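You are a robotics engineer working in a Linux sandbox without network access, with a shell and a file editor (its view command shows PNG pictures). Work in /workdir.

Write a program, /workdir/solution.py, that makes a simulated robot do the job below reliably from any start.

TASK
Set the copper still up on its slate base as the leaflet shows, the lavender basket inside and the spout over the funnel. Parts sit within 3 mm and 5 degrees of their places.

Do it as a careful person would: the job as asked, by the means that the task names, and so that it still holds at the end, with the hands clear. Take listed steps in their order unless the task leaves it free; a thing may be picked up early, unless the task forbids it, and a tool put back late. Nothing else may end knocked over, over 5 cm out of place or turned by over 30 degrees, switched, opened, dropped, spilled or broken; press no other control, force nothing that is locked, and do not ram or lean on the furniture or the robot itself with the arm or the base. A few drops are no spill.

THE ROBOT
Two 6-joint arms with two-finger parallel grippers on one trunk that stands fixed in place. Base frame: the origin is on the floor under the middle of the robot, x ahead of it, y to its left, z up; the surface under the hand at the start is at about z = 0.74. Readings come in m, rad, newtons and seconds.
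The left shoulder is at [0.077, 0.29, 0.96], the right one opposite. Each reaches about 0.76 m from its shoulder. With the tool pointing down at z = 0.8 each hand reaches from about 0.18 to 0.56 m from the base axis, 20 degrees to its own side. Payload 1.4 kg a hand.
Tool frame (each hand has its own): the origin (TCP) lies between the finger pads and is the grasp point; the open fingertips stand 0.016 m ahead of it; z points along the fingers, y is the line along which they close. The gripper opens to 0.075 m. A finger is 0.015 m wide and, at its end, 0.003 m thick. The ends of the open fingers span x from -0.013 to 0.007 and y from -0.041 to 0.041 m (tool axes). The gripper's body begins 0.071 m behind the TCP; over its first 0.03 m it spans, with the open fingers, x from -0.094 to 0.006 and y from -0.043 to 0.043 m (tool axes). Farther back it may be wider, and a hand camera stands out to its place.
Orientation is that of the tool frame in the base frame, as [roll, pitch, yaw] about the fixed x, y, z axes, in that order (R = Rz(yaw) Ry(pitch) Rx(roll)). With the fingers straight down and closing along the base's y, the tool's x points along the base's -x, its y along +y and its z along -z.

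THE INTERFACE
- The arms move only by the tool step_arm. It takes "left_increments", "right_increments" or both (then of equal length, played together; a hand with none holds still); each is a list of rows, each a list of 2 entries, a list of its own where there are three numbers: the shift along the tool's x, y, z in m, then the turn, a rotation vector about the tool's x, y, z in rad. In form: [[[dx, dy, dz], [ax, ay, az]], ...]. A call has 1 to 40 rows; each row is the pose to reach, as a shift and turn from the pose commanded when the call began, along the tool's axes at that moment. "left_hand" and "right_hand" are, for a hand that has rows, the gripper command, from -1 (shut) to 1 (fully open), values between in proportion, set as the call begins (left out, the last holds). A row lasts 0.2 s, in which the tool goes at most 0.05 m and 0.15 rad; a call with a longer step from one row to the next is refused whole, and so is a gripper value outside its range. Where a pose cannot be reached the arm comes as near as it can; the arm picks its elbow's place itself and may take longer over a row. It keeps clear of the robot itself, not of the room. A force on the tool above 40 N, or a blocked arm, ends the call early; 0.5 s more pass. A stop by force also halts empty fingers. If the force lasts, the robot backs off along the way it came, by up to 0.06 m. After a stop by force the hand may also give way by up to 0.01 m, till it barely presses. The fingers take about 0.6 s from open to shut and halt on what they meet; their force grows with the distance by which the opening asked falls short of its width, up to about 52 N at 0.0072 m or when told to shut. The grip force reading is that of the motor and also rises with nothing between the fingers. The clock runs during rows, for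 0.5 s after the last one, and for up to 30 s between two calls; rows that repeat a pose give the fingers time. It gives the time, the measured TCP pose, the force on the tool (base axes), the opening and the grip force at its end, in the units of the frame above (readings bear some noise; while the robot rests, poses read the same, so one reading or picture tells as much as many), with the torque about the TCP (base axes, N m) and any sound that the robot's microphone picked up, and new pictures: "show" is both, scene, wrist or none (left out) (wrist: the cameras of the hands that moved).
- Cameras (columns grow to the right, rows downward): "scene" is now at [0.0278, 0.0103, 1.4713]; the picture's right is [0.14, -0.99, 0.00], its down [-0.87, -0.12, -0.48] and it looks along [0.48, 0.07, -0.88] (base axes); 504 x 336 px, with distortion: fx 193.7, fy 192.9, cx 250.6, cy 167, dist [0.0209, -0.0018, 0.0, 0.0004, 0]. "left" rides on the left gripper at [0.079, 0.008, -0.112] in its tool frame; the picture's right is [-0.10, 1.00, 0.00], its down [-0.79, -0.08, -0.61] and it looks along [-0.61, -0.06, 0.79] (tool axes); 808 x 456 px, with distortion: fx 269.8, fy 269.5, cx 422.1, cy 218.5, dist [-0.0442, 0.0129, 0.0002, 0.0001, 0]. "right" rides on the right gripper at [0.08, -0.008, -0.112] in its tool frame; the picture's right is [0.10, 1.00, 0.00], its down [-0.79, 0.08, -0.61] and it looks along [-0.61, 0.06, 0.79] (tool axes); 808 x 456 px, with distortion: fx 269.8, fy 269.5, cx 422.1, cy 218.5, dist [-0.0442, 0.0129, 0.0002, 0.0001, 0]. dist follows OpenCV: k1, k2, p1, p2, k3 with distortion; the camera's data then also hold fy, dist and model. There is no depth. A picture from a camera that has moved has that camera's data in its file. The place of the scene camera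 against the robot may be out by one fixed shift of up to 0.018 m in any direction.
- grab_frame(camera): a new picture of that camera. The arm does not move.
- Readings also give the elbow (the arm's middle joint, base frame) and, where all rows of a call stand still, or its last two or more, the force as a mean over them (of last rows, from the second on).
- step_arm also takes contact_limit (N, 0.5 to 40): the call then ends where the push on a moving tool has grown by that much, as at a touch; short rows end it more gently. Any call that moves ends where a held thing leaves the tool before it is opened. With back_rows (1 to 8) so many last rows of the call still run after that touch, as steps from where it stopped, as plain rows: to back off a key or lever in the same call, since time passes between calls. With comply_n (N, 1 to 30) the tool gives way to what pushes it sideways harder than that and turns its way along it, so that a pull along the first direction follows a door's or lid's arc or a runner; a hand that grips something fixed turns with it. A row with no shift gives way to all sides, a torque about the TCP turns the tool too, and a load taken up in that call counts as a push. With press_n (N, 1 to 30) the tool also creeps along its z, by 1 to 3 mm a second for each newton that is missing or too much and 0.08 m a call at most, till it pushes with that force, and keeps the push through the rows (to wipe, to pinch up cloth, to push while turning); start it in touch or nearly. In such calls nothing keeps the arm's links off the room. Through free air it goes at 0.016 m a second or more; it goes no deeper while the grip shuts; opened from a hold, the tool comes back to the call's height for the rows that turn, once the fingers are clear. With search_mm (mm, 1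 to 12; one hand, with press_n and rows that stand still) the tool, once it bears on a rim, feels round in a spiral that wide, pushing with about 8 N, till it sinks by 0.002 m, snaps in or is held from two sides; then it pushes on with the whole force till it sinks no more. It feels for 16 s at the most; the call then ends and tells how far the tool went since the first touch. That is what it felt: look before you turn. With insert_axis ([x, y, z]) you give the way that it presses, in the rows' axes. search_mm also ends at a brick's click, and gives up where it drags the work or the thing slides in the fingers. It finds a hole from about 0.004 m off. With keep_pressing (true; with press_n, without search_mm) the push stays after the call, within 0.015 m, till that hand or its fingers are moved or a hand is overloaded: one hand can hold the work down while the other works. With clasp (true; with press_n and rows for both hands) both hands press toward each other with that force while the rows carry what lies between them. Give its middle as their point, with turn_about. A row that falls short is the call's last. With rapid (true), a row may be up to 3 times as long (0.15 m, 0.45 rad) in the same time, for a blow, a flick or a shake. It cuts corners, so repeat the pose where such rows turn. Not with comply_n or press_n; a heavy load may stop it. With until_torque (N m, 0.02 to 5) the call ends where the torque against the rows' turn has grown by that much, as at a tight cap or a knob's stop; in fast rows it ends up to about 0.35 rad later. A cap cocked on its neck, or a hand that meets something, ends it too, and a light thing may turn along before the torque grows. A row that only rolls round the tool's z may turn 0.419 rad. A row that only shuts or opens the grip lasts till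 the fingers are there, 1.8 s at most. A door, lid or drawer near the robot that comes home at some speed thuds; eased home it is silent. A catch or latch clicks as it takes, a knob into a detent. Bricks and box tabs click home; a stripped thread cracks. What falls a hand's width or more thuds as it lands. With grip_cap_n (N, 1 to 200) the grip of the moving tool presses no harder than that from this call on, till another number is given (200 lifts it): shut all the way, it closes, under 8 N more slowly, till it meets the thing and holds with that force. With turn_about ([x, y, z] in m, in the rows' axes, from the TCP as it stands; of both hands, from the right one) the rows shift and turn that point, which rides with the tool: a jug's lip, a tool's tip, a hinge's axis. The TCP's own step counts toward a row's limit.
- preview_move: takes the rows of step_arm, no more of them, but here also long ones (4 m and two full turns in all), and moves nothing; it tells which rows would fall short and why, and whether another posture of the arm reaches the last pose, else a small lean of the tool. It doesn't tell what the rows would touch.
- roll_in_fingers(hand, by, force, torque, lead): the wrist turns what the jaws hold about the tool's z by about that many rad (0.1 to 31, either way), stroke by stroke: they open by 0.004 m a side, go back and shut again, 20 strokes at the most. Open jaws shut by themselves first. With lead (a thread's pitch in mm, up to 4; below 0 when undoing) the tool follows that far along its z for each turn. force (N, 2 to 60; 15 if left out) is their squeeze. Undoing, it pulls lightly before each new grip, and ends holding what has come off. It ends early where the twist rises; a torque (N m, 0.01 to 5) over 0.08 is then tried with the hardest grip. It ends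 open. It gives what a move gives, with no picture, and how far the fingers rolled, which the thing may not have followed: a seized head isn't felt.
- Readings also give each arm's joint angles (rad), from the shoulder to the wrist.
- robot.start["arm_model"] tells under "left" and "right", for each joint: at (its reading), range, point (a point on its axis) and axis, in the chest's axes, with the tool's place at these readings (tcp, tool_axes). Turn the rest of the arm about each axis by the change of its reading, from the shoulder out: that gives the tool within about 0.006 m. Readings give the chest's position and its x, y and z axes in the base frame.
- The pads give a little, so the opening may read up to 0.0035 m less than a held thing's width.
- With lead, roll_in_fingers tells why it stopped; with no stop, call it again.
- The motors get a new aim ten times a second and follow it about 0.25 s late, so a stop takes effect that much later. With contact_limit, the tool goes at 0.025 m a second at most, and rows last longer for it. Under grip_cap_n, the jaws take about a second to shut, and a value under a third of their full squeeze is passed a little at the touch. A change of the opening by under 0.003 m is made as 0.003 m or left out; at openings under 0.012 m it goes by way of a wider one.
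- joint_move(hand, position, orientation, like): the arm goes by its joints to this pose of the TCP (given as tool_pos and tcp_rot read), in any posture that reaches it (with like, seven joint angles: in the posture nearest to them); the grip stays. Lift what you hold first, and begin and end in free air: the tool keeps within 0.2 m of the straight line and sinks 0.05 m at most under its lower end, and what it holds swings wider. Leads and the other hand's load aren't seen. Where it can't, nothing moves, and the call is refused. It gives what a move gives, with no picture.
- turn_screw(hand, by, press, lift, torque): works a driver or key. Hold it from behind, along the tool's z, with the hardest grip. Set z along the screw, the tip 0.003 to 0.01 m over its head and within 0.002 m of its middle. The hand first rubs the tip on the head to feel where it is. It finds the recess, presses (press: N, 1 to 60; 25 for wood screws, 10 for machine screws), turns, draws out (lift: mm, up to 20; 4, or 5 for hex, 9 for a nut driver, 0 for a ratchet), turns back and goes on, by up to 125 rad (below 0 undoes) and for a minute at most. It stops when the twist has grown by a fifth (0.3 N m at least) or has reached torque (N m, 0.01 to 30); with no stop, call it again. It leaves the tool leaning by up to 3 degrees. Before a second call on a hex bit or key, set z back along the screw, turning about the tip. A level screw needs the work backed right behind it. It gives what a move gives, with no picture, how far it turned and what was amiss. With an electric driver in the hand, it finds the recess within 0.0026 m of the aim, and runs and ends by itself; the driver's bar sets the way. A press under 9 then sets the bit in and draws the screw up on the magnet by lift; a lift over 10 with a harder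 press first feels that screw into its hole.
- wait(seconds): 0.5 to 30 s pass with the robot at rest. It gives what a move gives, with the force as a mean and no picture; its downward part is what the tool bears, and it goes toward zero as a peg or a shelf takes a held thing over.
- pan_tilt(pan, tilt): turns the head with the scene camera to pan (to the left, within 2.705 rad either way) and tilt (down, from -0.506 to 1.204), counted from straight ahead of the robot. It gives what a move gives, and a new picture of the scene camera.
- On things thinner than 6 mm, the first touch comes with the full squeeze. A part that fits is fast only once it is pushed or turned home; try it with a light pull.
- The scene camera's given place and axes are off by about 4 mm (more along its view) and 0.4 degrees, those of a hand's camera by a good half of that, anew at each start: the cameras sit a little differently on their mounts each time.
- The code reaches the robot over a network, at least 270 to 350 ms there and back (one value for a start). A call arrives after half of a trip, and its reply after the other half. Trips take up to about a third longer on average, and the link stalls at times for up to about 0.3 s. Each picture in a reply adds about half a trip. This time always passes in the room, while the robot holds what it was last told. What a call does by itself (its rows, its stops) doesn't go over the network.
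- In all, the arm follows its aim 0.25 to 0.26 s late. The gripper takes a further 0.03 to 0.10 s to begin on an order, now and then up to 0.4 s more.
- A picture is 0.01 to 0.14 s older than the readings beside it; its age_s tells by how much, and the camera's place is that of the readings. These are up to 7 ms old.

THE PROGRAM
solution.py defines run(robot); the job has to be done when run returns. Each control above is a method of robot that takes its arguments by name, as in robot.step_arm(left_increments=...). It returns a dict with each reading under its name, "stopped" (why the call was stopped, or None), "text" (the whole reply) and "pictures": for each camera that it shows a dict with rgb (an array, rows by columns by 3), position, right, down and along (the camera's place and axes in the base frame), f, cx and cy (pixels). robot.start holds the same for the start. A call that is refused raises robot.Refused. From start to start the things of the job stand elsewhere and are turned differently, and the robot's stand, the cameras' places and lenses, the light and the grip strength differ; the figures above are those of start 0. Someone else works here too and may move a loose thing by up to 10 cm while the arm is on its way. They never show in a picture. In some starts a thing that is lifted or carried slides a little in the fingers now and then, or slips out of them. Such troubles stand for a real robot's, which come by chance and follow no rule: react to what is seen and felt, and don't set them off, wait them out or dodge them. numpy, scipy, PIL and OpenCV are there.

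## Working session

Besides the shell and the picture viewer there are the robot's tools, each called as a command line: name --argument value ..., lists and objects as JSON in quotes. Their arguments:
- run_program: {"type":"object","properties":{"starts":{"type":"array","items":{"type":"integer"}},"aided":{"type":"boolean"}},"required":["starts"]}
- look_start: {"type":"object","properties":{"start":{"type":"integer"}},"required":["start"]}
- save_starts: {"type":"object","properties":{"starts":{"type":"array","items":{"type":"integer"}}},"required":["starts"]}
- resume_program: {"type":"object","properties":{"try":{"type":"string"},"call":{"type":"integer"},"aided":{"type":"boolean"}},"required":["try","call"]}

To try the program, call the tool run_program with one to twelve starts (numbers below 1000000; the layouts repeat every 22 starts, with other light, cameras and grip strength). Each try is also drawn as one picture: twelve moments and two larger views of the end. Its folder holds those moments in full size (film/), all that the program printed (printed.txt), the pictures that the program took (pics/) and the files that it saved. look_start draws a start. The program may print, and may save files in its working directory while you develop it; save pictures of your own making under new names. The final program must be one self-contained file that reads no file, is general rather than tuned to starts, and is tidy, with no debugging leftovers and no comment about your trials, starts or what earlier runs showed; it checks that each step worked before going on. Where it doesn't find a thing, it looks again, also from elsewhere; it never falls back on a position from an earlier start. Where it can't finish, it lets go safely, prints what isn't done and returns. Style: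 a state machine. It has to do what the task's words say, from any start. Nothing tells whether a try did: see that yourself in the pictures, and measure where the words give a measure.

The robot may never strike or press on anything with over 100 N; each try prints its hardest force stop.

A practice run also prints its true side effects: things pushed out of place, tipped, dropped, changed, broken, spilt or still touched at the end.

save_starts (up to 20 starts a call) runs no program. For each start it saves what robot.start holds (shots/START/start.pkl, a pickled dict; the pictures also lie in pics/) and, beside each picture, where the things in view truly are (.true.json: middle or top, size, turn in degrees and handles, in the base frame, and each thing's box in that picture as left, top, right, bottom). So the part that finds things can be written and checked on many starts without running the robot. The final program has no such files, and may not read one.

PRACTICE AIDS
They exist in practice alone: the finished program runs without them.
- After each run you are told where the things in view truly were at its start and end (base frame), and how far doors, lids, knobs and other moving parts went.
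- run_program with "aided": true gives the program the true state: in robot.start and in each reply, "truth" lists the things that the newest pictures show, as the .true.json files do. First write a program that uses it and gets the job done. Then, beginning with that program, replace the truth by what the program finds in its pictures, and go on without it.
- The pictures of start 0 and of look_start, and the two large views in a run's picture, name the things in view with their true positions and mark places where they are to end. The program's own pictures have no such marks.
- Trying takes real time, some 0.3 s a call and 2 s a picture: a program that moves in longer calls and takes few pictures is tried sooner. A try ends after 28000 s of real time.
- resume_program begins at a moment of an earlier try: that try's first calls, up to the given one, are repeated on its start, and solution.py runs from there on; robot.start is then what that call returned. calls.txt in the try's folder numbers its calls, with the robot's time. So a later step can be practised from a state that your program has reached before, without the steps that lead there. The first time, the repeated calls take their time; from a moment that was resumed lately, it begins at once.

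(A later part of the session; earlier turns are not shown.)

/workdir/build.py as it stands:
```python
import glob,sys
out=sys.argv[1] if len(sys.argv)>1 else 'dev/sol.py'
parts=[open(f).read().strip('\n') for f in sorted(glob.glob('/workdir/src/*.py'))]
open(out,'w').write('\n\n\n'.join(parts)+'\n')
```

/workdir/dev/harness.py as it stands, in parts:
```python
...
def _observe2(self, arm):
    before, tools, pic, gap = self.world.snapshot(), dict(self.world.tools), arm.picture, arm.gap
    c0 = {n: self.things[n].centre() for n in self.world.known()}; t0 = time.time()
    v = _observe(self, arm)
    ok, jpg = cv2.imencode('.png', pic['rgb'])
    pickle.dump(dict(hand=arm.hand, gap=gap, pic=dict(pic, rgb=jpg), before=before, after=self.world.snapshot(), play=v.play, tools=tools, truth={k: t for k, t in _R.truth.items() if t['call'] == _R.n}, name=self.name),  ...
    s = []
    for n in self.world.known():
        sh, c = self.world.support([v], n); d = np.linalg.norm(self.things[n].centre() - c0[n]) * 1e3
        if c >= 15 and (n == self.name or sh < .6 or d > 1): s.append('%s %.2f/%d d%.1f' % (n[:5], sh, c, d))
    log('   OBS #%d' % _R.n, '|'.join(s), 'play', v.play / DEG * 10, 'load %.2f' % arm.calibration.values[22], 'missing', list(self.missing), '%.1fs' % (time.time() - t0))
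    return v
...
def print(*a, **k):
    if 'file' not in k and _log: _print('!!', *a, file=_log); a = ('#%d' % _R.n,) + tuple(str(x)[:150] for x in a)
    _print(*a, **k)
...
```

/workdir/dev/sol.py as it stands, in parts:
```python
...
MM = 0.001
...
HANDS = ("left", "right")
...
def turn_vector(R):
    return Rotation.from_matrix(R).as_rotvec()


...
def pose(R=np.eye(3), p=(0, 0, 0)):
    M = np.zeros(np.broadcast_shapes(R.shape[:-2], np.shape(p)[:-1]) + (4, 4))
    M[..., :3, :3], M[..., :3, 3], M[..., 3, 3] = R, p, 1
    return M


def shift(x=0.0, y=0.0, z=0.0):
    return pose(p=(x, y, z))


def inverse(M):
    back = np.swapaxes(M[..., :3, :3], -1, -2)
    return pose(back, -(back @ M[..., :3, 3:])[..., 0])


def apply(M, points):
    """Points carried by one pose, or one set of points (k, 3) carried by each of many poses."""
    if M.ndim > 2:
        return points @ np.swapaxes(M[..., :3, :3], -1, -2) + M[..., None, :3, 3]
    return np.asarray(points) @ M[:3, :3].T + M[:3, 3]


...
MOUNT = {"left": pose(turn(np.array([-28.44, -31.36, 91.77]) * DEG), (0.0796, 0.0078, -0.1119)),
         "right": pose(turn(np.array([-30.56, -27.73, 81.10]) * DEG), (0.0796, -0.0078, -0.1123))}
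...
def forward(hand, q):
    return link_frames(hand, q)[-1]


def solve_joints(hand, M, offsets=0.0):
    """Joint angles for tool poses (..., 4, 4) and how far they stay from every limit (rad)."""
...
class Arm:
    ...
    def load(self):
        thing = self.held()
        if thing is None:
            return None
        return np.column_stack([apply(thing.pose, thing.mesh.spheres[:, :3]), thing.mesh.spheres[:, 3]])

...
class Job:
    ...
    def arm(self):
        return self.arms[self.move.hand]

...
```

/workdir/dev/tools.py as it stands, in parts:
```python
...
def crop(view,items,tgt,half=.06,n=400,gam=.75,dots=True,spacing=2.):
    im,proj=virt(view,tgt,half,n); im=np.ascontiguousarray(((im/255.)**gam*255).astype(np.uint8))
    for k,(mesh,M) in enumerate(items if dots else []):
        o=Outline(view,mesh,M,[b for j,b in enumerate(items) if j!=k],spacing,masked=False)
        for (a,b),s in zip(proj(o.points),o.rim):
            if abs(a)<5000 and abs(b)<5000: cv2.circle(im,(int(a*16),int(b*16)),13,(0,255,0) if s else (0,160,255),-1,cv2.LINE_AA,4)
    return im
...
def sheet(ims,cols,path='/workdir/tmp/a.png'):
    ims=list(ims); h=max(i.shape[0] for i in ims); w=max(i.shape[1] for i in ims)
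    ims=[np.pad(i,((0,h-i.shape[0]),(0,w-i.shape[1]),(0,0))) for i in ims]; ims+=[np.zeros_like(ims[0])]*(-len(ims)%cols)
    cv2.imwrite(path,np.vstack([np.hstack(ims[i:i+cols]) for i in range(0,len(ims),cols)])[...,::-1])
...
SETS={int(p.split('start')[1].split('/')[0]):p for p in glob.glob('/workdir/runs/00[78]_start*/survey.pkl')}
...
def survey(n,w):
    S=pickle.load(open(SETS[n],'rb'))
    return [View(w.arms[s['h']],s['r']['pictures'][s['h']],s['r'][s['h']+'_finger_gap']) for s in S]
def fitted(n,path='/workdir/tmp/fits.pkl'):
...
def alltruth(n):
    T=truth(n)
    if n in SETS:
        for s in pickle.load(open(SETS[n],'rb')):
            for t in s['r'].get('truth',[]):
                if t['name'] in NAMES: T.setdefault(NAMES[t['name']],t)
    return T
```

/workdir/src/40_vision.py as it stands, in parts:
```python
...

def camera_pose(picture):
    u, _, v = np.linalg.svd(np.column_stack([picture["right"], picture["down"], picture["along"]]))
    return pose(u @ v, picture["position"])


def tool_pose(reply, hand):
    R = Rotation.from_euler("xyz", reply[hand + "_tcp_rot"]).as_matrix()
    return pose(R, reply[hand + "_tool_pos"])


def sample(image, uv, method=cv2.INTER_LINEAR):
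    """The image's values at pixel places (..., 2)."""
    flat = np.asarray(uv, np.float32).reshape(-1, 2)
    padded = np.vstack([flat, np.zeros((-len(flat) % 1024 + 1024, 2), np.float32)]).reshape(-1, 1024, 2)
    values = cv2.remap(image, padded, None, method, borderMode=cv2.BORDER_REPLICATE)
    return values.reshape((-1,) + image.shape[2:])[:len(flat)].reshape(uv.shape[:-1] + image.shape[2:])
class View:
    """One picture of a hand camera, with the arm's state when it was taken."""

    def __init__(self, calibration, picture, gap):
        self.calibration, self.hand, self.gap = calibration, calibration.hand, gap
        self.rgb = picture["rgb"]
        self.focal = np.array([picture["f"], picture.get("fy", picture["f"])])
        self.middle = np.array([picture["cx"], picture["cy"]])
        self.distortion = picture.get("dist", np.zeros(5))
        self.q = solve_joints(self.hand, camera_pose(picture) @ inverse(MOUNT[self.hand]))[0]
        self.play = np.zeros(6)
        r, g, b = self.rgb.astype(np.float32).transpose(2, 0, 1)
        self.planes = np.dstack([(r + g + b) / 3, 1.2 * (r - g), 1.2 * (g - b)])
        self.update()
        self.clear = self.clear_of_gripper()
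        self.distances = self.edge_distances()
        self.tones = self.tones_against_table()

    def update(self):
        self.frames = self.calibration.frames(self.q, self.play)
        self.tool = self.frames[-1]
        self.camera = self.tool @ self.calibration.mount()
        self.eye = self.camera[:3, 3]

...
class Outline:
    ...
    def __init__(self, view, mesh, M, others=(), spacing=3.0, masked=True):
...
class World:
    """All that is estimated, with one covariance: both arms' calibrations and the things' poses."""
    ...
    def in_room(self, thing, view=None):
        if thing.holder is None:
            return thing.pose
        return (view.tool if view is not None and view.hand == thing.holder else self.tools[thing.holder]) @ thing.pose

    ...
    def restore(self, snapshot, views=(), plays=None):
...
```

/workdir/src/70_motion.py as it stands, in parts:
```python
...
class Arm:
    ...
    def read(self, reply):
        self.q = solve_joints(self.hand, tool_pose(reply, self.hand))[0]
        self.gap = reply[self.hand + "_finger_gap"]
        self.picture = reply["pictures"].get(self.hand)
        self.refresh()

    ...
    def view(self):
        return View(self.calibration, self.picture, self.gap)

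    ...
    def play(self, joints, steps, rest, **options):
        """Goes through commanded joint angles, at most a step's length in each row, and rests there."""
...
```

```bash
cd /workdir && cat > tmp/lag2.py <<'E'
from tools import *
S=pickle.load(open(SETS[2],'rb'))
for s in S[:16]:
    h=s['h']; r=s['r']
    q1=solve_joints(h,tool_pose(r,h))[0]; q2=solve_joints(h,camera_pose(r['pictures'][h])@inverse(MOUNT[h]))[0]; q3=np.array(r[h+'_joint angles'])
    print(h[0],(q1-q2)*1e3, (q3[[0,1,3,4,5,6]]))
print(r.keys()); print(r[h+'_tool_pos'],r[h+'_tcp_rot'],q1,q2)
print(r['text'][:1500])
E
./py tmp/lag2.py
```

```text
l [-1.88  0.86 -0.34  0.67  0.38 -1.92] [-0.58  0.03  1.72  1.4   1.57 -0.49]
l [-1.4   2.92 -4.58  2.83  1.99 -1.49] [-0.02  0.39  1.58  1.42  1.51  0.33]
l [ 0.27  3.15 -4.29  1.78  1.26  0.19] [0.73 0.36 1.53 1.31 1.4  0.81]
l [ 0.44  3.86 -6.17  2.82  2.08 -0.25] [0.67 0.48 1.19 1.47 1.57 0.14]
l [-0.8   2.89 -5.24  3.34 -0.27 -1.85] [ 0.62  0.22  1.95  0.11  1.71 -1.63]
l [-0.87  4.45 -7.12  4.09  0.56 -0.87] [0.28 0.73 0.92 1.39 1.81 0.  ]
l [-0.03  3.41 -5.02  1.88  1.84 -0.72] [ 0.11  0.51  1.28  1.38  1.65 -1.89]
l [-1.36  1.72 -2.36  1.49  0.17 -1.49] [-0.35  0.65  1.03  1.26  1.57 -0.  ]
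r [ 0.8   1.16  0.08 -0.77  1.16  0.71] [-0.07 -0.03  1.77  1.4   1.57 -0.07]
r [-0.5   2.07 -2.56  1.26  1.34 -1.02] [ 0.01 -0.03  2.01  1.1   1.23  0.02]
r [ 0.92  1.78 -2.83  0.71  1.26  0.34] [0.17 0.48 1.56 1.38 1.24 0.39]
r [-0.49  1.76 -1.86  1.82  0.56 -1.25] [0.74 0.31 1.53 1.39 1.57 0.65]
r [ 0.25  2.9  -4.25  1.8   0.81  0.13] [0.5  0.9  0.65 1.41 1.61 0.5 ]
r [-2.03  0.89 -0.67  0.49 -1.92 -1.43] [ 0.39  0.01  2.37 -0.16  1.25 -1.89]
r [-0.38  1.68 -2.72  1.05  1.37 -0.62] [ 0.27  0.46  1.44  1.34  1.81 -1.64]
r [ 0.03  2.54 -3.36  0.97  1.54 -0.72] [ 0.02  0.88  0.7   1.39  1.6  -0.33]
dict_keys(['stopped', 'text', 'time_s', 'left_tool_pos', 'left_tcp_rot', 'left_force', 'left_mean force', 'left_ft_torque', 'left_finger_gap', 'left_grip_force', 'left_joint angles', 'left_elbow', 'right_tool_pos', 'right_tcp_rot', 'right_force', 'right_mean force', 'right_ft_torque', 'right_finger_gap', 'right_grip_force', 'right_joint angles', 'right_elbow', "right joints allow a turn about the tool's z of", 'chest position', 'chest axes', 'head pan, tilt', 'truth', 'pictures'])
[0.5286, -0.3099, 0.942] [-3.054, 0.148, -2.784] [ 0.02  0.88  0.7   1.39  0.03 -0.33] [ 0.02  0.88  0.71  1.39  0.03 -0.33]
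time_s: 63.3
left_tool_pos: [0.2204, 0.4203, 1.0191]
left_tcp_rot: [3.14, -0.004, -2.618]
left_force: [0.7, 0.7, 0.9]
left_mean force: [0.94, 0.13, 0.35]
left_ft_torque: [0.0, 0.0, -0.01]
left_finger_gap: 0.0749
left_grip_force: 0.1
left_joint angles: [-0.62, -0.093, 0.0, 1.759, 1.478, 1.573, -0.098]
left_elbow: [0.0558, 0.2968, 1.223]
right_tool_pos: [0.5286, -0.3099, 0.942]
right_tcp_rot: [-3.054, 0.148, -2.784]
right_force: [-7.4, 0.1, -1.8]
right_mean force: [-7.69, -0.32, -2.45]
right_ft_torque: [-0.04, 0.03, 0.02]
right_finger_gap: 0.0749
right_grip_force: 0.1
right_joint angles: [0.021, 0.88, 0.0, 0.702, 1.391, 1.604, -0.332]
right_elbow: [0.2829, -0.295, 1.128]
right joints allow a turn about the tool's z of: [2.443, -1.745]
chest position: [0.0, 0.0002, 0.96]
chest axes: [[1.0, 0.0, 0.0], [0.0, 1.0, 0.0], [0.0, 0.0, 1.0]]
head pan, tilt: [0.326, 1.084]
```

```bash
cd /workdir && cat > tmp/lag2.py <<'E'
from tools import *
for n in (2,6,13):
  S=pickle.load(open(SETS[n],'rb'))
  for hh in HANDS:
    D=[];J=[]
    for s in S:
        h=s['h']; r=s['r']
        if h!=hh: continue
        M=inverse(tool_pose(r,h))@camera_pose(r['pictures'][h])@inverse(MOUNT[h])
        D.append(np.r_[M[:3,3]*1e3,turn_vector(M[:3,:3])*1e3])
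        q1=solve_joints(h,tool_pose(r,h))[0]; q3=np.array(r[h+'_joint angles'])[[0,1,3,4,5,6]]*(-1,1,1,1,-1,-1)*(1 if h=='left' else np.array((-1,1,1,1,1,-1)))
        J.append((q1-q3))
    D=np.array(D); print(n,hh,'mean',D.mean(0),'sd',D.std(0),' joints', np.mean(J,0)*1e3, np.std(J,0)*1e3)
E
./py tmp/lag2.py; python - <<'E'
import json,glob
for n in (0,2,6,13):
    d=json.load(open(f'/workdir/shots/{n}/pics/000_left.json')); print(d)
E
```

```text
2 left mean [ 0.3   0.26 -0.03 -0.77 -0.56  0.35] sd [0.19 0.58 0.22 0.62 1.07 0.44]  joints [   0.22    0.76   -1.52    0.97 1571.42   -0.14] [0.51 0.58 0.8  0.91 0.61 0.49]
2 right mean [ 0.08  0.09 -0.09 -0.91 -0.39  0.37] sd [0.34 0.24 0.19 0.66 0.62 0.28]  joints [   0.52   -0.55    0.51   -0.17 1401.99    0.03] [  0.46   0.56   1.15   0.76 408.05   0.55]
6 left mean [-0.29  0.41  0.04  0.39  0.25 -1.22] sd [0.62 0.29 0.19 0.48 0.8  0.5 ]  joints [  -0.04    0.29   -0.47    0.58 1571.02    0.12] [0.5  1.33 0.97 1.27 1.2  0.85]
6 right mean [-0.19  0.35  0.12  0.25  0.27 -0.93] sd [0.34 0.46 0.18 0.52 0.72 0.61]  joints [   0.1     0.78   -1.5     0.78 1402.18    0.53] [  0.93   1.41   2.22   1.7  403.52   1.02]
13 left mean [ 0.16  0.37 -0.08  0.47  0.56 -0.01] sd [0.23 0.5  0.26 0.75 1.17 0.2 ]  joints [   0.3    -0.12    0.58   -0.55 1571.09    0.37] [0.76 0.7  1.05 0.48 0.88 0.62]
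13 right mean [ 0.23  0.27  0.02 -0.12  0.68  0.37] sd [0.53 0.18 0.19 1.11 0.59 0.49]  joints [  -0.46    0.54   -0.76    0.66 1401.01   -0.23] [  0.54   1.62   2.38   1.87 406.14   0.89]
{'position': [0.2264, 0.1432, 1.1205], 'right': [0.0935, 0.9956, 0.0069], 'down': [0.7873, -0.0782, 0.6117], 'along': [0.6095, -0.0517, -0.7911], 'f': 269.8, 'cx': 422.1, 'cy': 218.5, 'fy': 269.5, 'dist': [-0.0442, 0.0129, 0.0002, 0.0001, 0], 'model': 'radial', 'age_s': 0.031}
{'position': [0.1656, 0.4933, 1.0718], 'right': [0.0952, 0.9954, 0.0124], 'down': [0.7891, -0.0831, 0.6087], 'along': [0.6069, -0.0482, -0.7933], 'f': 269.8, 'cx': 422.1, 'cy': 218.5, 'fy': 269.5, 'dist': [-0.0442, 0.0129, 0.0002, 0.0001, 0], 'model': 'radial', 'age_s': 0.049}
{'position': [0.2242, 0.4003, 1.0697], 'right': [0.0937, 0.9956, 0.0078], 'down': [0.7852, -0.0787, 0.6142], 'along': [0.6121, -0.0515, -0.7892], 'f': 269.8, 'cx': 422.1, 'cy': 218.5, 'fy': 269.5, 'dist': [-0.0442, 0.0129, 0.0002, 0.0001, 0], 'model': 'radial', 'age_s': 0.033}
{'position': [0.1945, 0.4515, 1.1102], 'right': [0.0975, 0.9951, 0.0151], 'down': [0.7869, -0.0863, 0.6111], 'along': [0.6094, -0.0478, -0.7915], 'f': 269.8, 'cx': 422.1, 'cy': 218.5, 'fy': 269.5, 'dist': [-0.0442, 0.0129, 0.0002, 0.0001, 0], 'model': 'radial', 'age_s': 0.033}
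```

```bash
cd /workdir && cat > tmp/lag2.py <<'E'
from tools import *
for n in (2,6):
  S=pickle.load(open(SETS[n],'rb'))
  for hh in HANDS:
    print(n,hh)
    for s in S:
        h=s['h']; r=s['r']
        if h!=hh: continue
        A=tool_pose(r,h); B=camera_pose(r['pictures'][h])@inverse(MOUNT[h])
        q3=np.array(r[h+'_joint angles'])[[0,1,3,4,5,6]]; q1=solve_joints(h,A)[0]
        sg=np.array((-1,1,1,1,-1,-1)) if h=='left' else np.array((1,1,1,1,1,1)); q3=q3*sg; q3[4]-=sg[4]*np.pi/2
        C=forward(h,q3)
        print((B[:3,3]-A[:3,3])*1e3, turn_vector(B[:3,:3]@A[:3,:3].T)*1e3,'|',(C[:3,3]-A[:3,3])*1e3, turn_vector(C[:3,:3]@A[:3,:3].T)*1e3,'|',(C[:3,3]-B[:3,3])*1e3, turn_vector(C[:3,:3]@B[:3,:3].T)*1e3)
E
./py tmp/lag2.py | cut -c1-150
```

```text
2 left
[-0.28  0.52  0.1 ] [ 0.97 -0.79 -0.04] | [-0.29 -0.2  -0.36] [-0.1   1.57  0.39] | [-0.01 -0.72 -0.46] [-1.07  2.36  0.43]
[-0.54  0.76 -0.28] [ 1.57 -1.23 -0.54] | [-0.21  0.19 -0.16] [ 0.78 -1.51 -0.71] | [ 0.32 -0.56  0.12] [-0.79 -0.29 -0.17]
[-0.42  0.53 -0.1 ] [ 0.54 -1.3  -0.14] | [-0.47 -0.06 -0.24] [ 0.35  0.21 -0.85] | [-0.05 -0.59 -0.14] [-0.18  1.51 -0.7 ]
[-0.43  0.6  -0.15] [ 1.33 -1.68 -0.68] | [ 0.23  0.07 -0.13] [ 0.64 -1.55 -0.4 ] | [ 0.66 -0.52  0.02] [-0.69  0.13  0.27]
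[-0.44  0.74 -0.16] [ 0.56 -1.3  -0.6 ] | [-0.14  0.35 -0.09] [ 0.62 -0.7   0.04] | [ 0.31 -0.39  0.07] [0.06 0.6  0.64]
[-0.31  0.61  0.12] [ 0.29 -1.34  0.09] | [ 0.11  0.13 -0.08] [-0.86 -0.85  0.48] | [ 0.42 -0.48 -0.19] [-1.16  0.49  0.39]
[-0.65  0.37  0.13] [ 1.78 -0.41 -0.76] | [ 0.01 -0.06 -0.03] [ 0.65 -0.08 -0.84] | [ 0.66 -0.44 -0.16] [-1.13  0.33 -0.09]
[-0.36  0.6   0.12] [ 0.73 -0.63 -0.06] | [-0.24 -0.13  0.21] [ 1.   0.8 -0.4] | [ 0.12 -0.74  0.09] [ 0.27  1.43 -0.34]
2 right
[-0.21  0.    0.28] [ 1.13 -0.56 -0.1 ] | [ 0.34 -0.27  0.03] [-0.14 -0.38 -0.41] | [ 0.55 -0.28 -0.25] [-1.26  0.18 -0.31]
[-0.42  0.36 -0.07] [ 1.4  -0.42 -0.37] | [-0.14  0.03 -0.47] [ 1.43  1.42 -0.15] | [ 0.28 -0.33 -0.4 ] [0.02 1.85 0.22]
[-0.44 -0.16  0.08] [ 1.24  0.44 -0.96] | [ 0.28  0.09 -0.11] [ 0.6  -0.02 -0.54] | [ 0.72  0.26 -0.19] [-0.64 -0.47  0.42]
[-0.2   0.2   0.03] [ 1.5  -0.96 -0.81] | [-0.28  0.12 -0.11] [ 0.71  0.5  -0.55] | [-0.08 -0.08 -0.15] [-0.79  1.46  0.26]
[-0.25 -0.13  0.28] [ 0.9  -0.02  0.02] | [ 0.19 -0.47  0.19] [ 0.33  0.46 -1.55] | [ 0.44 -0.34 -0.09] [-0.56  0.48 -1.57]
[-0.34  0.45  0.13] [ 0.02 -0.27 -0.32] | [0.33 0.02 0.1 ] [-0.12  0.13 -0.38] | [ 0.67 -0.43 -0.03] [-0.13  0.4  -0.07]
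[-0.5   0.22 -0.17] [ 1.3   0.2  -0.35] | [-0.03 -0.17 -0.03] [0.05 0.78 0.38] | [ 0.47 -0.39  0.15] [-1.25  0.58  0.73]
[-0.36  0.26  0.28] [ 1.64 -0.14 -0.48] | [ 0.06 -0.11  0.15] [ 1.01 -0.17 -0.81] | [ 0.42 -0.38 -0.13] [-0.63 -0.03 -0.33]
6 left
[ 0.62  0.56 -0.17] [-0.18  0.02  0.84] | [ 0.08 -0.03 -0.34] [-0.36 -0.6  -0.59] | [-0.53 -0.59 -0.17] [-0.19 -0.61 -1.43]
[ 0.74  0.78 -0.21] [-1.26  0.93  1.86] | [ 0.24 -0.18 -0.26] [-1.65 -0.39  0.41] | [-0.5  -0.96 -0.05] [-0.38 -1.32 -1.45]
[0.91 0.45 0.05] [0.06 0.43 0.88] | [-0.26 -0.15 -0.11] [ 2.05  1.28 -0.46] | [-1.17 -0.59 -0.16] [ 1.98  0.85 -1.34]
[ 0.38  0.33 -0.08] [-1.11  0.01  1.73] | [-0.14  0.18  0.48] [-0.55 -1.52 -0.41] | [-0.52 -0.15  0.57] [ 0.57 -1.52 -2.13]
[ 0.51  0.42 -0.07] [-0.2  -0.37  1.98] | [ 0.16  0.38 -0.32] [ 0.17 -0.47  3.09] | [-0.35 -0.05 -0.25] [ 0.37 -0.1   1.11]
[0.55 0.93 0.19] [-0.71  0.29  1.42] | [0.1  0.12 0.42] [-1.15 -1.81  1.48] | [-0.45 -0.81  0.23] [-0.45 -2.11  0.07]
[0.4  0.6  0.32] [-0.59  0.33  1.82] | [-0.32  0.21 -0.16] [0.   1.29 0.05] | [-0.72 -0.39 -0.48] [ 0.6   0.96 -1.77]
[ 0.54  0.56 -0.12] [ 0.06 -0.39  0.2 ] | [0.19 0.34 0.45] [ 1.84 -2.09 -0.42] | [-0.35 -0.21  0.57] [ 1.78 -1.7  -0.62]
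6 right
[-0.03  0.72 -0.08] [-0.5   0.59  1.05] | [-0.01  0.4  -0.03] [ 0.3  -0.87  0.41] | [ 0.02 -0.31  0.05] [ 0.8  -1.46 -0.64]
[ 0.04  0.56 -0.17] [-0.27  0.78  0.16] | [-0.11 -0.32 -0.07] [-0.51  1.14 -1.14] | [-0.14 -0.87  0.1 ] [-0.24  0.36 -1.3 ]
[-0.37  0.46 -0.05] [-0.24  1.15  1.  ] | [-0.62  0.33  0.05] [0.44 2.32 0.55] | [-0.25 -0.13  0.11] [ 0.68  1.17 -0.45]
[-0.09  0.69  0.15] [0.22 0.59 1.44] | [-0.1  -0.11 -0.02] [0.01 0.45 1.43] | [-0.01 -0.8  -0.17] [-0.2  -0.14 -0.01]
[ 0.4   0.55 -0.05] [-0.07  0.73  2.13] | [ 0.19 -0.58 -0.29] [0.11 0.58 1.19] | [-0.21 -1.13 -0.23] [ 0.19 -0.14 -0.94]
[-0.15  0.88  0.16] [-0.49  0.45  1.24] | [-0.14  0.36  0.48] [ 0.71 -1.63  1.95] | [ 0.01 -0.51  0.32] [ 1.21 -2.07  0.71]
[ 0.05  0.68 -0.06] [ 0.4  -0.03  1.03] | [ 0.15 -0.33 -0.18] [ 0.23  0.14 -0.28] | [ 0.1  -1.01 -0.13] [-0.17  0.17 -1.31]
[-0.04  0.89 -0.11] [-0.89 -0.79  0.57] | [-0.1   0.04  0.15] [ 0.57 -1.92 -0.21] | [-0.06 -0.85  0.26] [ 1.46 -1.13 -0.78]
```

```bash
cd /workdir && cat > tmp/exp1.py <<'E'

import pickle
def run(robot):
    s=pickle.load(open('/workdir/runs/009_start9/state0063_lower.pkl','rb')); h='left'
    C=s['cmd'][h].copy(); L=[]
    def note(tag,r):
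        L.append((tag,C.copy(),tool_pose(r,h),r[h+'_force'],r['time_s'],r[h+'_joint angles']))
    def go(tag,poses,**k):
        nonlocal C
        rows=[[M[:3,3].tolist(),turn_vector(M[:3,:3]).tolist()] for M in inverse(C)@np.array(poses)]
        r=robot.step_arm(left_increments=rows,**k); C=poses[-1]; note(tag,r)
    note('start',robot.start)
    for k in range(2): note('wait',robot.wait(seconds=1))
    go('up',[shift(z=.01*k)@C for k in (1,2,3)])
    for k in range(2): note('wait',robot.wait(seconds=1))
    for k in range(3): go('zero',[C])
    for k in range(6): go('tiny',[shift(z=.00005*(-1)**k)@C])
    for k in range(6): go('tiny4',[shift(z=.00005*(-1)**k)@C]*4)
    for k in range(10): go('dn1',[shift(z=-.001)@C])
    for k in range(10): go('up1',[shift(z=.001)@C])
    for k in range(4):
        go('dn10',[shift(z=-.005*j)@C for j in (1,2,2)]); go('up10',[shift(z=.005*j)@C for j in (1,2,2)])
    for k in range(4):
        go('sdn10',[shift(z=-.001*j)@C for j in range(1,11)]); go('sup10',[shift(z=.001*j)@C for j in range(1,11)])
    for k in range(6): go('y1',[shift(y=.001)@C])
    for k in range(6): go('-y1',[shift(y=-.001)@C])
    pickle.dump(L,open('L.pkl','wb'))
E
python build.py; cat dev/sol.py tmp/exp1.py > solution.py
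cat > tmp/showL.py <<'E'
from tools import *
L=pickle.load(open(sys.argv[1]+'/L.pkl','rb')); h='left'
for tag,C,T,F,t,j in L:
    print('%-6s'%tag,*['%5.1f'%v for v in (solve_joints(h,C)[0]-solve_joints(h,T)[0])*1e3],'|',*['%5.1f'%v for v in (T[:3,3]-C[:3,3])*1e3],'|',*['%5.1f'%v for v in (T[:3,3]-L[0][2][:3,3])*1e3],'F',*['%3.0f'%v for v in F])
E
```

```text
(no output)
```

resume_program --try "009_start9" --call 63

```text
start 9: the program ran to its end; ended at 283 s after 68 calls; force stops 0; side effects: st boiler is still touched; picture: runs/010_start9/film.png
truly, at the start (base frame, m): slate still base middle [0.455, -0.002, 0.753], turned -90.0 degrees; spirit burner middle [0.382, 0.234, 0.762], turned -60.0 degrees; wide iron stand middle [0.369, 0.373, 0.77], turned -176.0 degrees; copper boiler middle [0.535, 0.406, 0.778], turned -71.0 degrees; lavender basket middle [0.571, 0.022, 0.769], turned -11.0 degrees; onion dome middle [0.555, 0.226, 0.781], turned 103.0 degrees; small glass flask middle [0.436, -0.342, 0.768], turned 88.0 degrees; enamel funnel middle [0.61, -0.295, 0.757], turned -85.0 degrees; tall iron stand middle [0.322, -0.331, 0.785], turned -84.0 degrees; cooling pot middle [0.704, -0.256, 0.785], turned 83.0 degrees; swan neck pipe middle [0.535, -0.222, 0.786], turned 180.0 degrees; thermometer middle [0.304, -0.137, 0.749], turned -112.0 degrees; drilled oak block middle [0.468, -0.222, 0.762], turned -180.0 degrees; address label middle [0.36, 0.51, 0.815], turned -90.0 degrees; label feeder middle [0.386, 0.51, 0.777], turned -90.0 degrees
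truly, at the end (base frame, m): slate still base middle [0.455, -0.003, 0.753], turned -90.0 degrees; spirit burner middle [0.454, 0.089, 0.78], turned -76.0 degrees; wide iron stand middle [0.455, 0.089, 0.788], turned 175.0 degrees; copper boiler middle [0.454, 0.093, 0.894], turned -115.0 degrees; lavender basket middle [0.571, 0.022, 0.769], turned -11.0 degrees; onion dome middle [0.555, 0.226, 0.781], turned 103.0 degrees; small glass flask middle [0.436, -0.342, 0.768], turned 88.0 degrees; enamel funnel middle [0.61, -0.295, 0.757], turned -85.0 degrees; tall iron stand middle [0.322, -0.331, 0.785], turned -84.0 degrees; cooling pot middle [0.704, -0.256, 0.785], turned 83.0 degrees; swan neck pipe middle [0.535, -0.222, 0.786], turned 180.0 degrees; thermometer middle [0.304, -0.137, 0.749], turned -112.0 degrees; leaflet middle [0.744, 0.105, 0.873], turned -93.0 degrees; drilled oak block middle [0.468, -0.222, 0.762], turned -180.0 degrees; address label middle [0.36, 0.51, 0.815], turned -90.0 degrees; label feeder middle [0.386, 0.51, 0.777], turned -90.0 degrees
truly, parts that move: brown carton right bottom flap turns from 90 (shut) to 0 (open) degrees: -0 at the start, -0 to -0 on the way, -0 at the end; brown carton right top flap turns from 90 (shut) to 0 (open) degrees: -0 at the start, -0 to -0 on the way, -0 at the end; brown carton back bottom flap turns from 90 (shut) to 0 (open) degrees: 0 at the start, 0 to 0 on the way, 0 at the end; brown carton back top flap turns from 90 (shut) to 0 (open) degrees: 0 at the start, 0 to 0 on the way, 0 at the end
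```

```bash
cd /workdir && ./py tmp/showL.py runs/010_start9
```

```text
start   -0.0  -9.8 -12.2  -9.2  -1.4   1.5 |  -5.4   2.5  -8.2 |   0.0   0.0   0.0 F   0   0  -2
wait    -0.0  -9.9 -12.5  -8.8  -1.4   1.5 |  -5.4   2.5  -8.3 |   0.0   0.0  -0.1 F   0  -0  -2
wait     0.1  -9.5 -13.1  -8.6  -1.4   1.6 |  -5.5   2.5  -8.3 |  -0.1   0.0  -0.1 F  -0   1  -2
up       0.1 -16.7 -21.2  -4.2  -1.3   0.5 |  -5.9   2.8 -13.6 |  -0.5   0.3  24.6 F  -5   3  -6
wait     0.3 -16.9 -20.2  -5.1  -1.3   0.7 |  -5.9   2.7 -13.4 |  -0.5   0.2  24.8 F  -2   0  -4
wait     0.3 -16.9 -19.8  -5.5  -1.3   0.7 |  -5.9   2.7 -13.3 |  -0.5   0.2  24.9 F  -1   2  -4
zero     0.3 -16.9 -19.8  -5.5  -1.3   0.7 |  -5.9   2.7 -13.3 |  -0.5   0.2  24.9 F   0   0  -3
zero     0.5 -17.0 -19.2  -6.0  -1.2   0.9 |  -5.9   2.6 -13.2 |  -0.5   0.1  25.0 F  -1   1  -4
zero     0.4 -17.4 -18.6  -6.2  -1.2   0.8 |  -5.8   2.6 -13.2 |  -0.4   0.1  25.0 F  -1   0  -3
tiny     0.4 -17.4 -18.8  -6.0  -1.2   0.8 |  -5.8   2.6 -13.2 |  -0.4   0.1  25.0 F  -1   1  -4
tiny     0.3 -15.3 -21.7  -3.2  -1.3   0.8 |  -5.8   2.6 -13.1 |  -0.4   0.1  25.1 F  -0   1  -4
tiny     0.5 -15.5 -21.6  -3.1  -1.2   1.0 |  -5.8   2.5 -13.1 |  -0.4   0.0  25.1 F  -1  -0  -4
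tiny    -1.3 -16.5 -17.8  -5.8  -1.5   0.2 |  -5.2   3.1 -12.6 |   0.2   0.6  25.6 F   8  -4  -2
tiny     0.1 -16.1 -19.6  -4.6  -1.4   0.6 |  -5.6   2.6 -12.8 |  -0.2   0.1  25.4 F   1  -0  -4
tiny     0.1 -16.1 -19.4  -4.8  -1.4   0.6 |  -5.6   2.6 -12.8 |  -0.2   0.1  25.4 F   0   0  -2
tiny4    0.2 -15.7 -19.8  -4.7  -1.3   0.7 |  -5.7   2.6 -12.7 |  -0.3   0.1  25.5 F   0  -0  -3
tiny4    0.1 -16.0 -19.0  -5.2  -1.4   0.6 |  -5.6   2.6 -12.7 |  -0.2   0.1  25.5 F   1   1  -3
tiny4    0.2 -15.7 -19.8  -4.7  -1.3   0.7 |  -5.7   2.6 -12.7 |  -0.3   0.1  25.5 F   1  -0  -3
tiny4    0.2 -15.6 -19.2  -5.3  -1.3   0.7 |  -5.7   2.6 -12.6 |  -0.3   0.1  25.6 F   1  -1  -3
tiny4    0.2 -15.6 -19.4  -5.1  -1.3   0.7 |  -5.7   2.6 -12.6 |  -0.3   0.1  25.6 F   1   0  -3
tiny4    0.2 -15.6 -19.2  -5.3  -1.3   0.7 |  -5.7   2.6 -12.6 |  -0.3   0.1  25.6 F   1   0  -2
dn1      0.1 -16.0 -14.7  -9.5  -1.4   0.6 |  -5.6   2.6 -11.6 |  -0.2   0.1  25.6 F   3  -2  -2
dn1      0.1 -16.1 -13.4 -10.7  -1.4   0.6 |  -5.6   2.6 -11.3 |  -0.2   0.1  24.9 F   2  -0  -2
dn1      0.8 -16.4 -12.2 -11.7  -1.1   1.2 |  -5.7   2.3 -11.1 |  -0.3  -0.2  24.1 F   2  -1  -2
dn1      1.4 -15.9 -17.3  -8.9  -0.9   1.8 |  -6.4   2.4 -12.3 |  -1.0  -0.1  21.9 F   1  -1  -0
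dn1      1.3 -16.2 -11.8 -14.2  -0.9   1.7 |  -6.3   2.4 -11.0 |  -0.9  -0.1  22.2 F   2  -1  -3
dn1      1.2 -14.0 -17.6 -10.7  -0.9   1.6 |  -6.8   2.7 -11.6 |  -1.4   0.2  20.6 F   2  -1  -2
dn1      0.8 -12.9 -21.6  -7.7  -1.1   1.2 |  -7.0   3.0 -12.2 |  -1.6   0.5  19.0 F   2  -1  -3
dn1      1.7 -15.2 -15.3 -11.7  -1.4   0.1 |  -6.7   2.4 -11.5 |  -1.3  -0.1  18.7 F  -4   2  -4
dn1     -1.2 -13.9 -17.7 -10.6  -1.4   0.2 |  -6.4   3.7 -11.6 |  -1.0   1.2  17.6 F  -7   3  -5
dn1     -0.3 -12.5 -15.3 -10.4  -1.6   0.2 |  -6.0   3.0 -10.3 |  -0.6   0.5  17.9 F   7  -4  -1
up1     -0.6 -14.0 -17.8  -8.4  -1.6  -0.1 |  -6.1   3.2 -11.6 |  -0.7   0.7  17.6 F  -2  -0  -3
up1     -0.2 -13.5 -21.4  -5.4  -1.5   0.3 |  -6.3   3.1 -12.3 |  -0.9   0.6  17.9 F   1  -1  -3
up1      0.4 -12.8 -25.7  -3.7  -1.5  -0.1 |  -7.0   3.2 -13.2 |  -1.6   0.7  18.0 F  -0   0  -4
up1      2.5 -14.5 -25.8  -1.8   0.8   0.9 |  -6.9   2.5 -13.9 |  -1.5   0.0  18.3 F  -9   4  -4
up1      1.0 -11.8 -28.7   0.4   0.6   0.5 |  -6.7   3.1 -13.5 |  -1.3   0.6  19.7 F  -1   0  -3
up1      1.1 -12.2 -28.1   0.2   0.6   0.6 |  -6.6   3.0 -13.5 |  -1.2   0.5  20.7 F  -0   1  -4
up1      1.1 -13.2 -22.9  -2.0   0.6   0.6 |  -5.9   2.6 -12.5 |  -0.5   0.1  22.7 F   2  -0  -4
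up1      0.6 -12.1 -25.3  -0.7   0.4   0.1 |  -6.0   2.9 -12.7 |  -0.6   0.4  23.5 F  -1   1  -3
up1      2.4 -12.2 -24.8  -1.1   0.6   0.8 |  -6.3   2.2 -12.6 |  -0.9  -0.3  24.6 F   4  -2  -2
up1      0.9 -13.0 -21.7  -5.4   0.5   0.3 |  -6.2   2.9 -12.2 |  -0.8   0.4  26.0 F  -2   1  -5
dn10     2.8 -11.5 -14.4  -9.2   0.7   1.3 |  -6.0   1.8  -9.6 |  -0.6  -0.7  18.6 F   4  -2  -2
up10     0.5 -13.3 -22.9  -4.0   0.1  -0.9 |  -6.1   3.0 -12.6 |  -0.7   0.5  25.6 F  -0   0  -3
dn10     0.2  -9.8 -20.2  -8.1   0.6   0.7 |  -6.5   3.4 -10.5 |  -1.1   0.9  17.7 F   2  -0  -3
up10     1.9 -10.2 -29.5   1.5   0.5   0.4 |  -6.6   2.6 -13.0 |  -1.2   0.1  25.2 F   6  -3  -2
dn10     0.6 -11.0 -20.8  -6.4   0.1  -0.8 |  -6.4   3.1 -11.1 |  -1.0   0.6  17.1 F   2  -1  -2
up10     1.0 -12.9 -19.5  -4.7   0.1  -0.5 |  -5.6   2.5 -11.5 |  -0.2   0.0  26.7 F   0   1  -4
dn10     1.4 -10.8 -11.2 -13.2   0.2  -0.1 |  -5.8   2.4  -8.5 |  -0.4  -0.1  19.7 F   1  -1  -2
up10     1.0 -10.9 -28.9  -0.4   0.3  -0.5 |  -6.7   3.1 -13.2 |  -1.3   0.6  25.0 F  -1   0  -4
sdn10    0.4 -11.5 -12.1 -11.6  -0.1  -1.0 |  -5.5   2.7  -9.0 |  -0.1   0.2  19.2 F   2   0  -2
sup10    1.7 -11.4 -24.1  -2.7   0.4   0.2 |  -6.3   2.5 -12.1 |  -0.9   0.0  26.1 F  -2  -0  -4
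sdn10    1.2  -9.4 -21.9  -4.9   0.2  -0.2 |  -6.4   2.8 -10.7 |  -1.0   0.3  17.5 F   3  -1  -2
sup10    1.1 -11.6 -27.5  -3.1   0.4  -0.4 |  -7.0   3.2 -13.2 |  -1.6   0.7  25.0 F  -1   0  -3
sdn10    0.4  -9.5 -19.6  -8.1  -0.0  -1.0 |  -6.4   3.2 -10.2 |  -1.0   0.7  18.0 F   2  -1  -2
sup10    1.1 -11.5 -28.7   0.1   0.3  -0.4 |  -6.6   3.0 -13.4 |  -1.2   0.5  24.8 F  -3   2  -4
sdn10    0.9  -9.6 -19.4  -9.2   0.2  -0.5 |  -6.7   3.1 -10.2 |  -1.3   0.6  18.0 F   0   0  -4
sup10    1.2 -12.9 -14.7  -9.5   0.2  -0.3 |  -5.6   2.4 -10.3 |  -0.2  -0.1  27.9 F  -4   2  -5
y1       1.8 -13.3 -13.2  -8.6   0.4   0.3 |  -5.2   1.9 -10.0 |   0.2   0.4  28.2 F   1   1  -4
y1       3.1 -16.3 -10.4 -10.4   1.0   1.5 |  -5.3   1.3 -10.5 |   0.1   0.8  27.7 F   2  -0  -2
y1       3.4 -16.8 -13.1 -10.2   1.3   1.7 |  -5.9   1.5 -11.5 |  -0.5   2.0  26.7 F   3  -1  -2
y1       3.2 -18.0 -17.4  -4.7   3.3   1.4 |  -5.5   1.8 -13.0 |  -0.1   3.3  25.2 F   2  -1  -2
y1       2.2 -16.2 -20.2  -5.6   3.1   0.5 |  -6.1   2.6 -13.1 |  -0.7   5.1  25.1 F   5  -3  -1
y1       4.3 -18.2 -18.0  -5.8   3.9   2.4 |  -6.1   1.6 -13.3 |  -0.7   5.1  24.9 F   3  -2  -3
-y1      2.4 -16.4 -19.3  -7.3   3.2   0.7 |  -6.3   2.6 -13.0 |  -0.9   5.1  25.2 F  -3   0  -4
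-y1      1.4 -14.4 -21.7  -5.9   2.8  -0.3 |  -6.3   3.1 -12.8 |  -0.9   4.6  25.4 F  -1   0  -4
-y1      1.2 -13.3 -22.3  -6.6   1.0  -2.3 |  -6.6   3.1 -12.5 |  -1.2   3.6  25.7 F  -7   3  -5
-y1      0.1 -10.4 -22.9  -4.8   2.0  -1.3 |  -6.0   3.5 -11.4 |  -0.6   3.0  26.8 F  -5   2  -5
-y1     -1.9  -8.4 -25.0  -4.8  -0.4  -5.1 |  -6.1   4.3 -11.2 |  -0.7   2.8  27.0 F  -2  -0  -3
-y1     -0.8  -7.5 -25.4  -4.2   0.9  -4.0 |  -6.2   4.0 -10.9 |  -0.8   1.5  27.3 F  -2   1  -4
```

```bash
cd /workdir && cat > tmp/t1.py <<'E'
from tools import *
T=alltruth(9); T.update(alltruth(31))
for k,t in T.items(): print(k,{a:b for a,b in t.items() if a not in('name','box','boxes')})
for f in sorted(glob.glob('runs/009_start9/obs*.pkl'))[3::4]:
    o=pickle.load(open(f,'rb')); print(f,{k:(t['centre'],t.get('size')) for k,t in o['truth'].items() if k in('base','burner','wide stand','boiler')})
    print({k:o['after'][2][k][0][:3,3]*1e3 for k in ('base','burner','wide stand','boiler','dome','basket')})
E
./py tmp/t1.py
```

```text
base {'centre': [0.455, -0.002, 0.753], 'size': [0.315, 0.13, 0.026], 'yaw': -90.0, 'tilt': 0, 'foot_top_z': [0.74, 0.766]}
burner {'centre': [0.382, 0.234, 0.762], 'size': [0.05, 0.05, 0.044], 'yaw': -60.0, 'tilt': 0, 'foot_top_z': [0.74, 0.784]}
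wide stand {'centre': [0.369, 0.373, 0.77], 'size': [0.102, 0.102, 0.06], 'yaw': -176.0, 'tilt': 0, 'foot_top_z': [0.74, 0.8]}
boiler {'centre': [0.535, 0.406, 0.778], 'size': [0.112, 0.112, 0.077], 'yaw': -71.0, 'tilt': 0, 'foot_top_z': [0.74, 0.817]}
basket {'centre': [0.571, 0.022, 0.769], 'size': [0.056, 0.056, 0.059], 'yaw': -11.0, 'tilt': 0, 'foot_top_z': [0.74, 0.799]}
dome {'centre': [0.555, 0.226, 0.781], 'size': [0.087, 0.087, 0.083], 'yaw': 103.0, 'tilt': 0, 'foot_top_z': [0.74, 0.823]}
flask {'centre': [0.436, -0.342, 0.768], 'size': [0.044, 0.044, 0.056], 'yaw': 88.0, 'tilt': 0, 'foot_top_z': [0.74, 0.796]}
funnel {'centre': [0.61, -0.295, 0.757], 'size': [0.042, 0.042, 0.034], 'yaw': -85.0, 'tilt': 0, 'foot_top_z': [0.74, 0.774]}
tall stand {'centre': [0.322, -0.331, 0.785], 'size': [0.081, 0.081, 0.09], 'yaw': -84.0, 'tilt': 0, 'foot_top_z': [0.74, 0.83]}
pot {'centre': [0.704, -0.256, 0.785], 'size': [0.117, 0.083, 0.09], 'yaw': 83.0, 'tilt': 0, 'foot_top_z': [0.74, 0.83]}
pipe {'centre': [0.535, -0.222, 0.786], 'size': [0.161, 0.021, 0.078], 'yaw': 180.0, 'tilt': 0, 'foot_top_z': [0.747, 0.825]}
thermometer {'centre': [0.304, -0.137, 0.749], 'size': [0.019, 0.019, 0.062], 'yaw': -112.0, 'tilt': 96, 'foot_top_z': [0.734, 0.763]}
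block {'centre': [0.468, -0.222, 0.762], 'size': [0.325, 0.048, 0.045], 'yaw': -180.0, 'tilt': 0, 'foot_top_z': [0.74, 0.785]}
feeder {'centre': [0.386, 0.51, 0.777], 'size': [0.12, 0.118, 0.075], 'yaw': -90.0, 'tilt': 0, 'foot_top_z': [0.74, 0.815]}
leaflet {'centre': [0.744, 0.105, 0.873], 'size': [0.42, 0.193, 0.265], 'yaw': -93.0, 'tilt': 0, 'foot_top_z': [0.74, 1.005]}
runs/009_start9/obs0036.pkl {'base': ([0.455, -0.003, 0.753], [0.315, 0.13, 0.026]), 'burner': ([0.454, 0.089, 0.78], [0.05, 0.05, 0.044]), 'wide stand': ([0.369, 0.373, 0.77], [0.102, 0.102, 0.06]), 'boiler': ([0.535, 0.406, 0.778], [0.112, 0.112, 0.077])}
{'base': array([453.85,  -7.18, 740.79]), 'burner': array([454.4 ,  84.91, 759.  ]), 'wide stand': array([371.61, 370.  , 739.84]), 'boiler': array([538.86, 401.24, 739.97]), 'dome': array([556.62, 219.97, 739.8 ]), 'basket': array([570.67,  15.41, 740.  ])}
runs/009_start9/obs0055.pkl {'base': ([0.455, -0.003, 0.753], [0.315, 0.13, 0.026]), 'burner': ([0.454, 0.089, 0.78], [0.05, 0.05, 0.044]), 'wide stand': ([0.455, 0.089, 0.788], [0.102, 0.102, 0.06]), 'boiler': ([0.535, 0.406, 0.778], [0.112, 0.112, 0.077])}
{'base': array([453.61,  -6.85, 740.83]), 'burner': array([454.08,  85.44, 758.49]), 'wide stand': array([454.78,  84.48, 757.32]), 'boiler': array([538.31, 401.78, 740.18]), 'dome': array([556.6 , 220.8 , 739.68]), 'basket': array([570.91,  16.1 , 740.08])}
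runs/009_start9/obs0073.pkl {'base': ([0.455, -0.003, 0.753], [0.315, 0.13, 0.026]), 'burner': ([0.454, 0.089, 0.78], [0.05, 0.05, 0.044]), 'wide stand': ([0.455, 0.089, 0.788], [0.102, 0.102, 0.06]), 'boiler': ([0.456, 0.088, 0.848], [0.112, 0.112, 0.077])}
{'base': array([453.73,  -6.34, 740.98]), 'burner': array([454.07,  85.81, 758.46]), 'wide stand': array([455.07,  84.96, 757.48]), 'boiler': array([455.09,  84.34, 810.45]), 'dome': array([556.28, 221.25, 739.89]), 'basket': array([570.86,  16.55, 739.89])}
```

```bash
cd /workdir && python - <<'E'
import re
p='src/40_vision.py'; s=open(p).read()
s=s.replace('''def camera_pose(picture):
    u, _, v = np.linalg.svd(np.column_stack([picture["right"], picture["down"], picture["along"]]))
    return pose(u @ v, picture["position"])


''','')
s=s.replace('''    def __init__(self, calibration, picture, gap):
        self.calibration, self.hand, self.gap = calibration, calibration.hand, gap
''','''    def __init__(self, calibration, picture, q, gap):
        self.calibration, self.hand, self.q, self.gap = calibration, calibration.hand, q, gap
''')
s=s.replace('''        self.q = solve_joints(self.hand, camera_pose(picture) @ inverse(MOUNT[self.hand]))[0]
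''','')
open(p,'w').write(s)
p='src/70_motion.py'; s=open(p).read()
s=s.replace("View(self.calibration, self.picture, self.gap)","View(self.calibration, self.picture, self.q, self.gap)")
open(p,'w').write(s)
p='dev/tools.py'; s=open(p).read()
s=s.replace("return [View(w.arms[s['h']],s['r']['pictures'][s['h']],s['r'][s['h']+'_finger_gap']) for s in S]","return [View(w.arms[s['h']],s['r']['pictures'][s['h']],solve_joints(s['h'],tool_pose(s['r'],s['h']))[0],s['r'][s['h']+'_finger_gap']) for s in S]")
s+='''
def camera_pose(picture):
    u, _, v = np.linalg.svd(np.column_stack([picture["right"], picture["down"], picture["along"]]))
    return pose(u @ v, picture["position"])
def obs(run,n,when='after'):
    """world and view of a logged observation"""
    run=glob.glob(f'/workdir/runs/{run}*')[0]
    o=pickle.load(open(f'{run}/obs{n:04d}.pkl','rb')); w=World(); w.restore(o[when]); w.tools=dict(o['tools']); h=o['hand']
    pic=dict(o['pic'],rgb=cv2.imdecode(o['pic']['rgb'],1))
    v=View(w.arms[h],pic,o['q'] if 'q' in o else solve_joints(h,camera_pose(pic)@inverse(MOUNT[h]))[0],o['gap'])
    if when=='after': v.play[:]=o['play']; v.update()
    w.tools[h]=v.tool; v.o=o
    return w,v
def items(w,v): return [(t.mesh,w.in_room(t,v)) for t in w.things.values() if t.pose is not None]
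'''
open(p,'w').write(s)
p='dev/harness.py'; s=open(p).read()
s=s.replace("dict(hand=arm.hand, gap=gap,","dict(hand=arm.hand, q=arm.q, gap=gap,")
open(p,'w').write(s)
E
grep -n "camera_pose\|View(" src/*.py; python build.py
cat > tmp/t1.py <<'E'
from tools import *
w,v=obs('009',26); B=w.things['base'].pose
ims=[crop(v,items(w,v),apply(B,np.array(p)*MM),.05,480,dots=d) for d in (0,1) for p in ((-92,-40,16),(-130,-50,10),(30,-40,16))]
sheet(ims,3)
E
./py tmp/t1.py
```

```text
src/70_motion.py:40:        return View(self.calibration, self.picture, self.q, self.gap)
```

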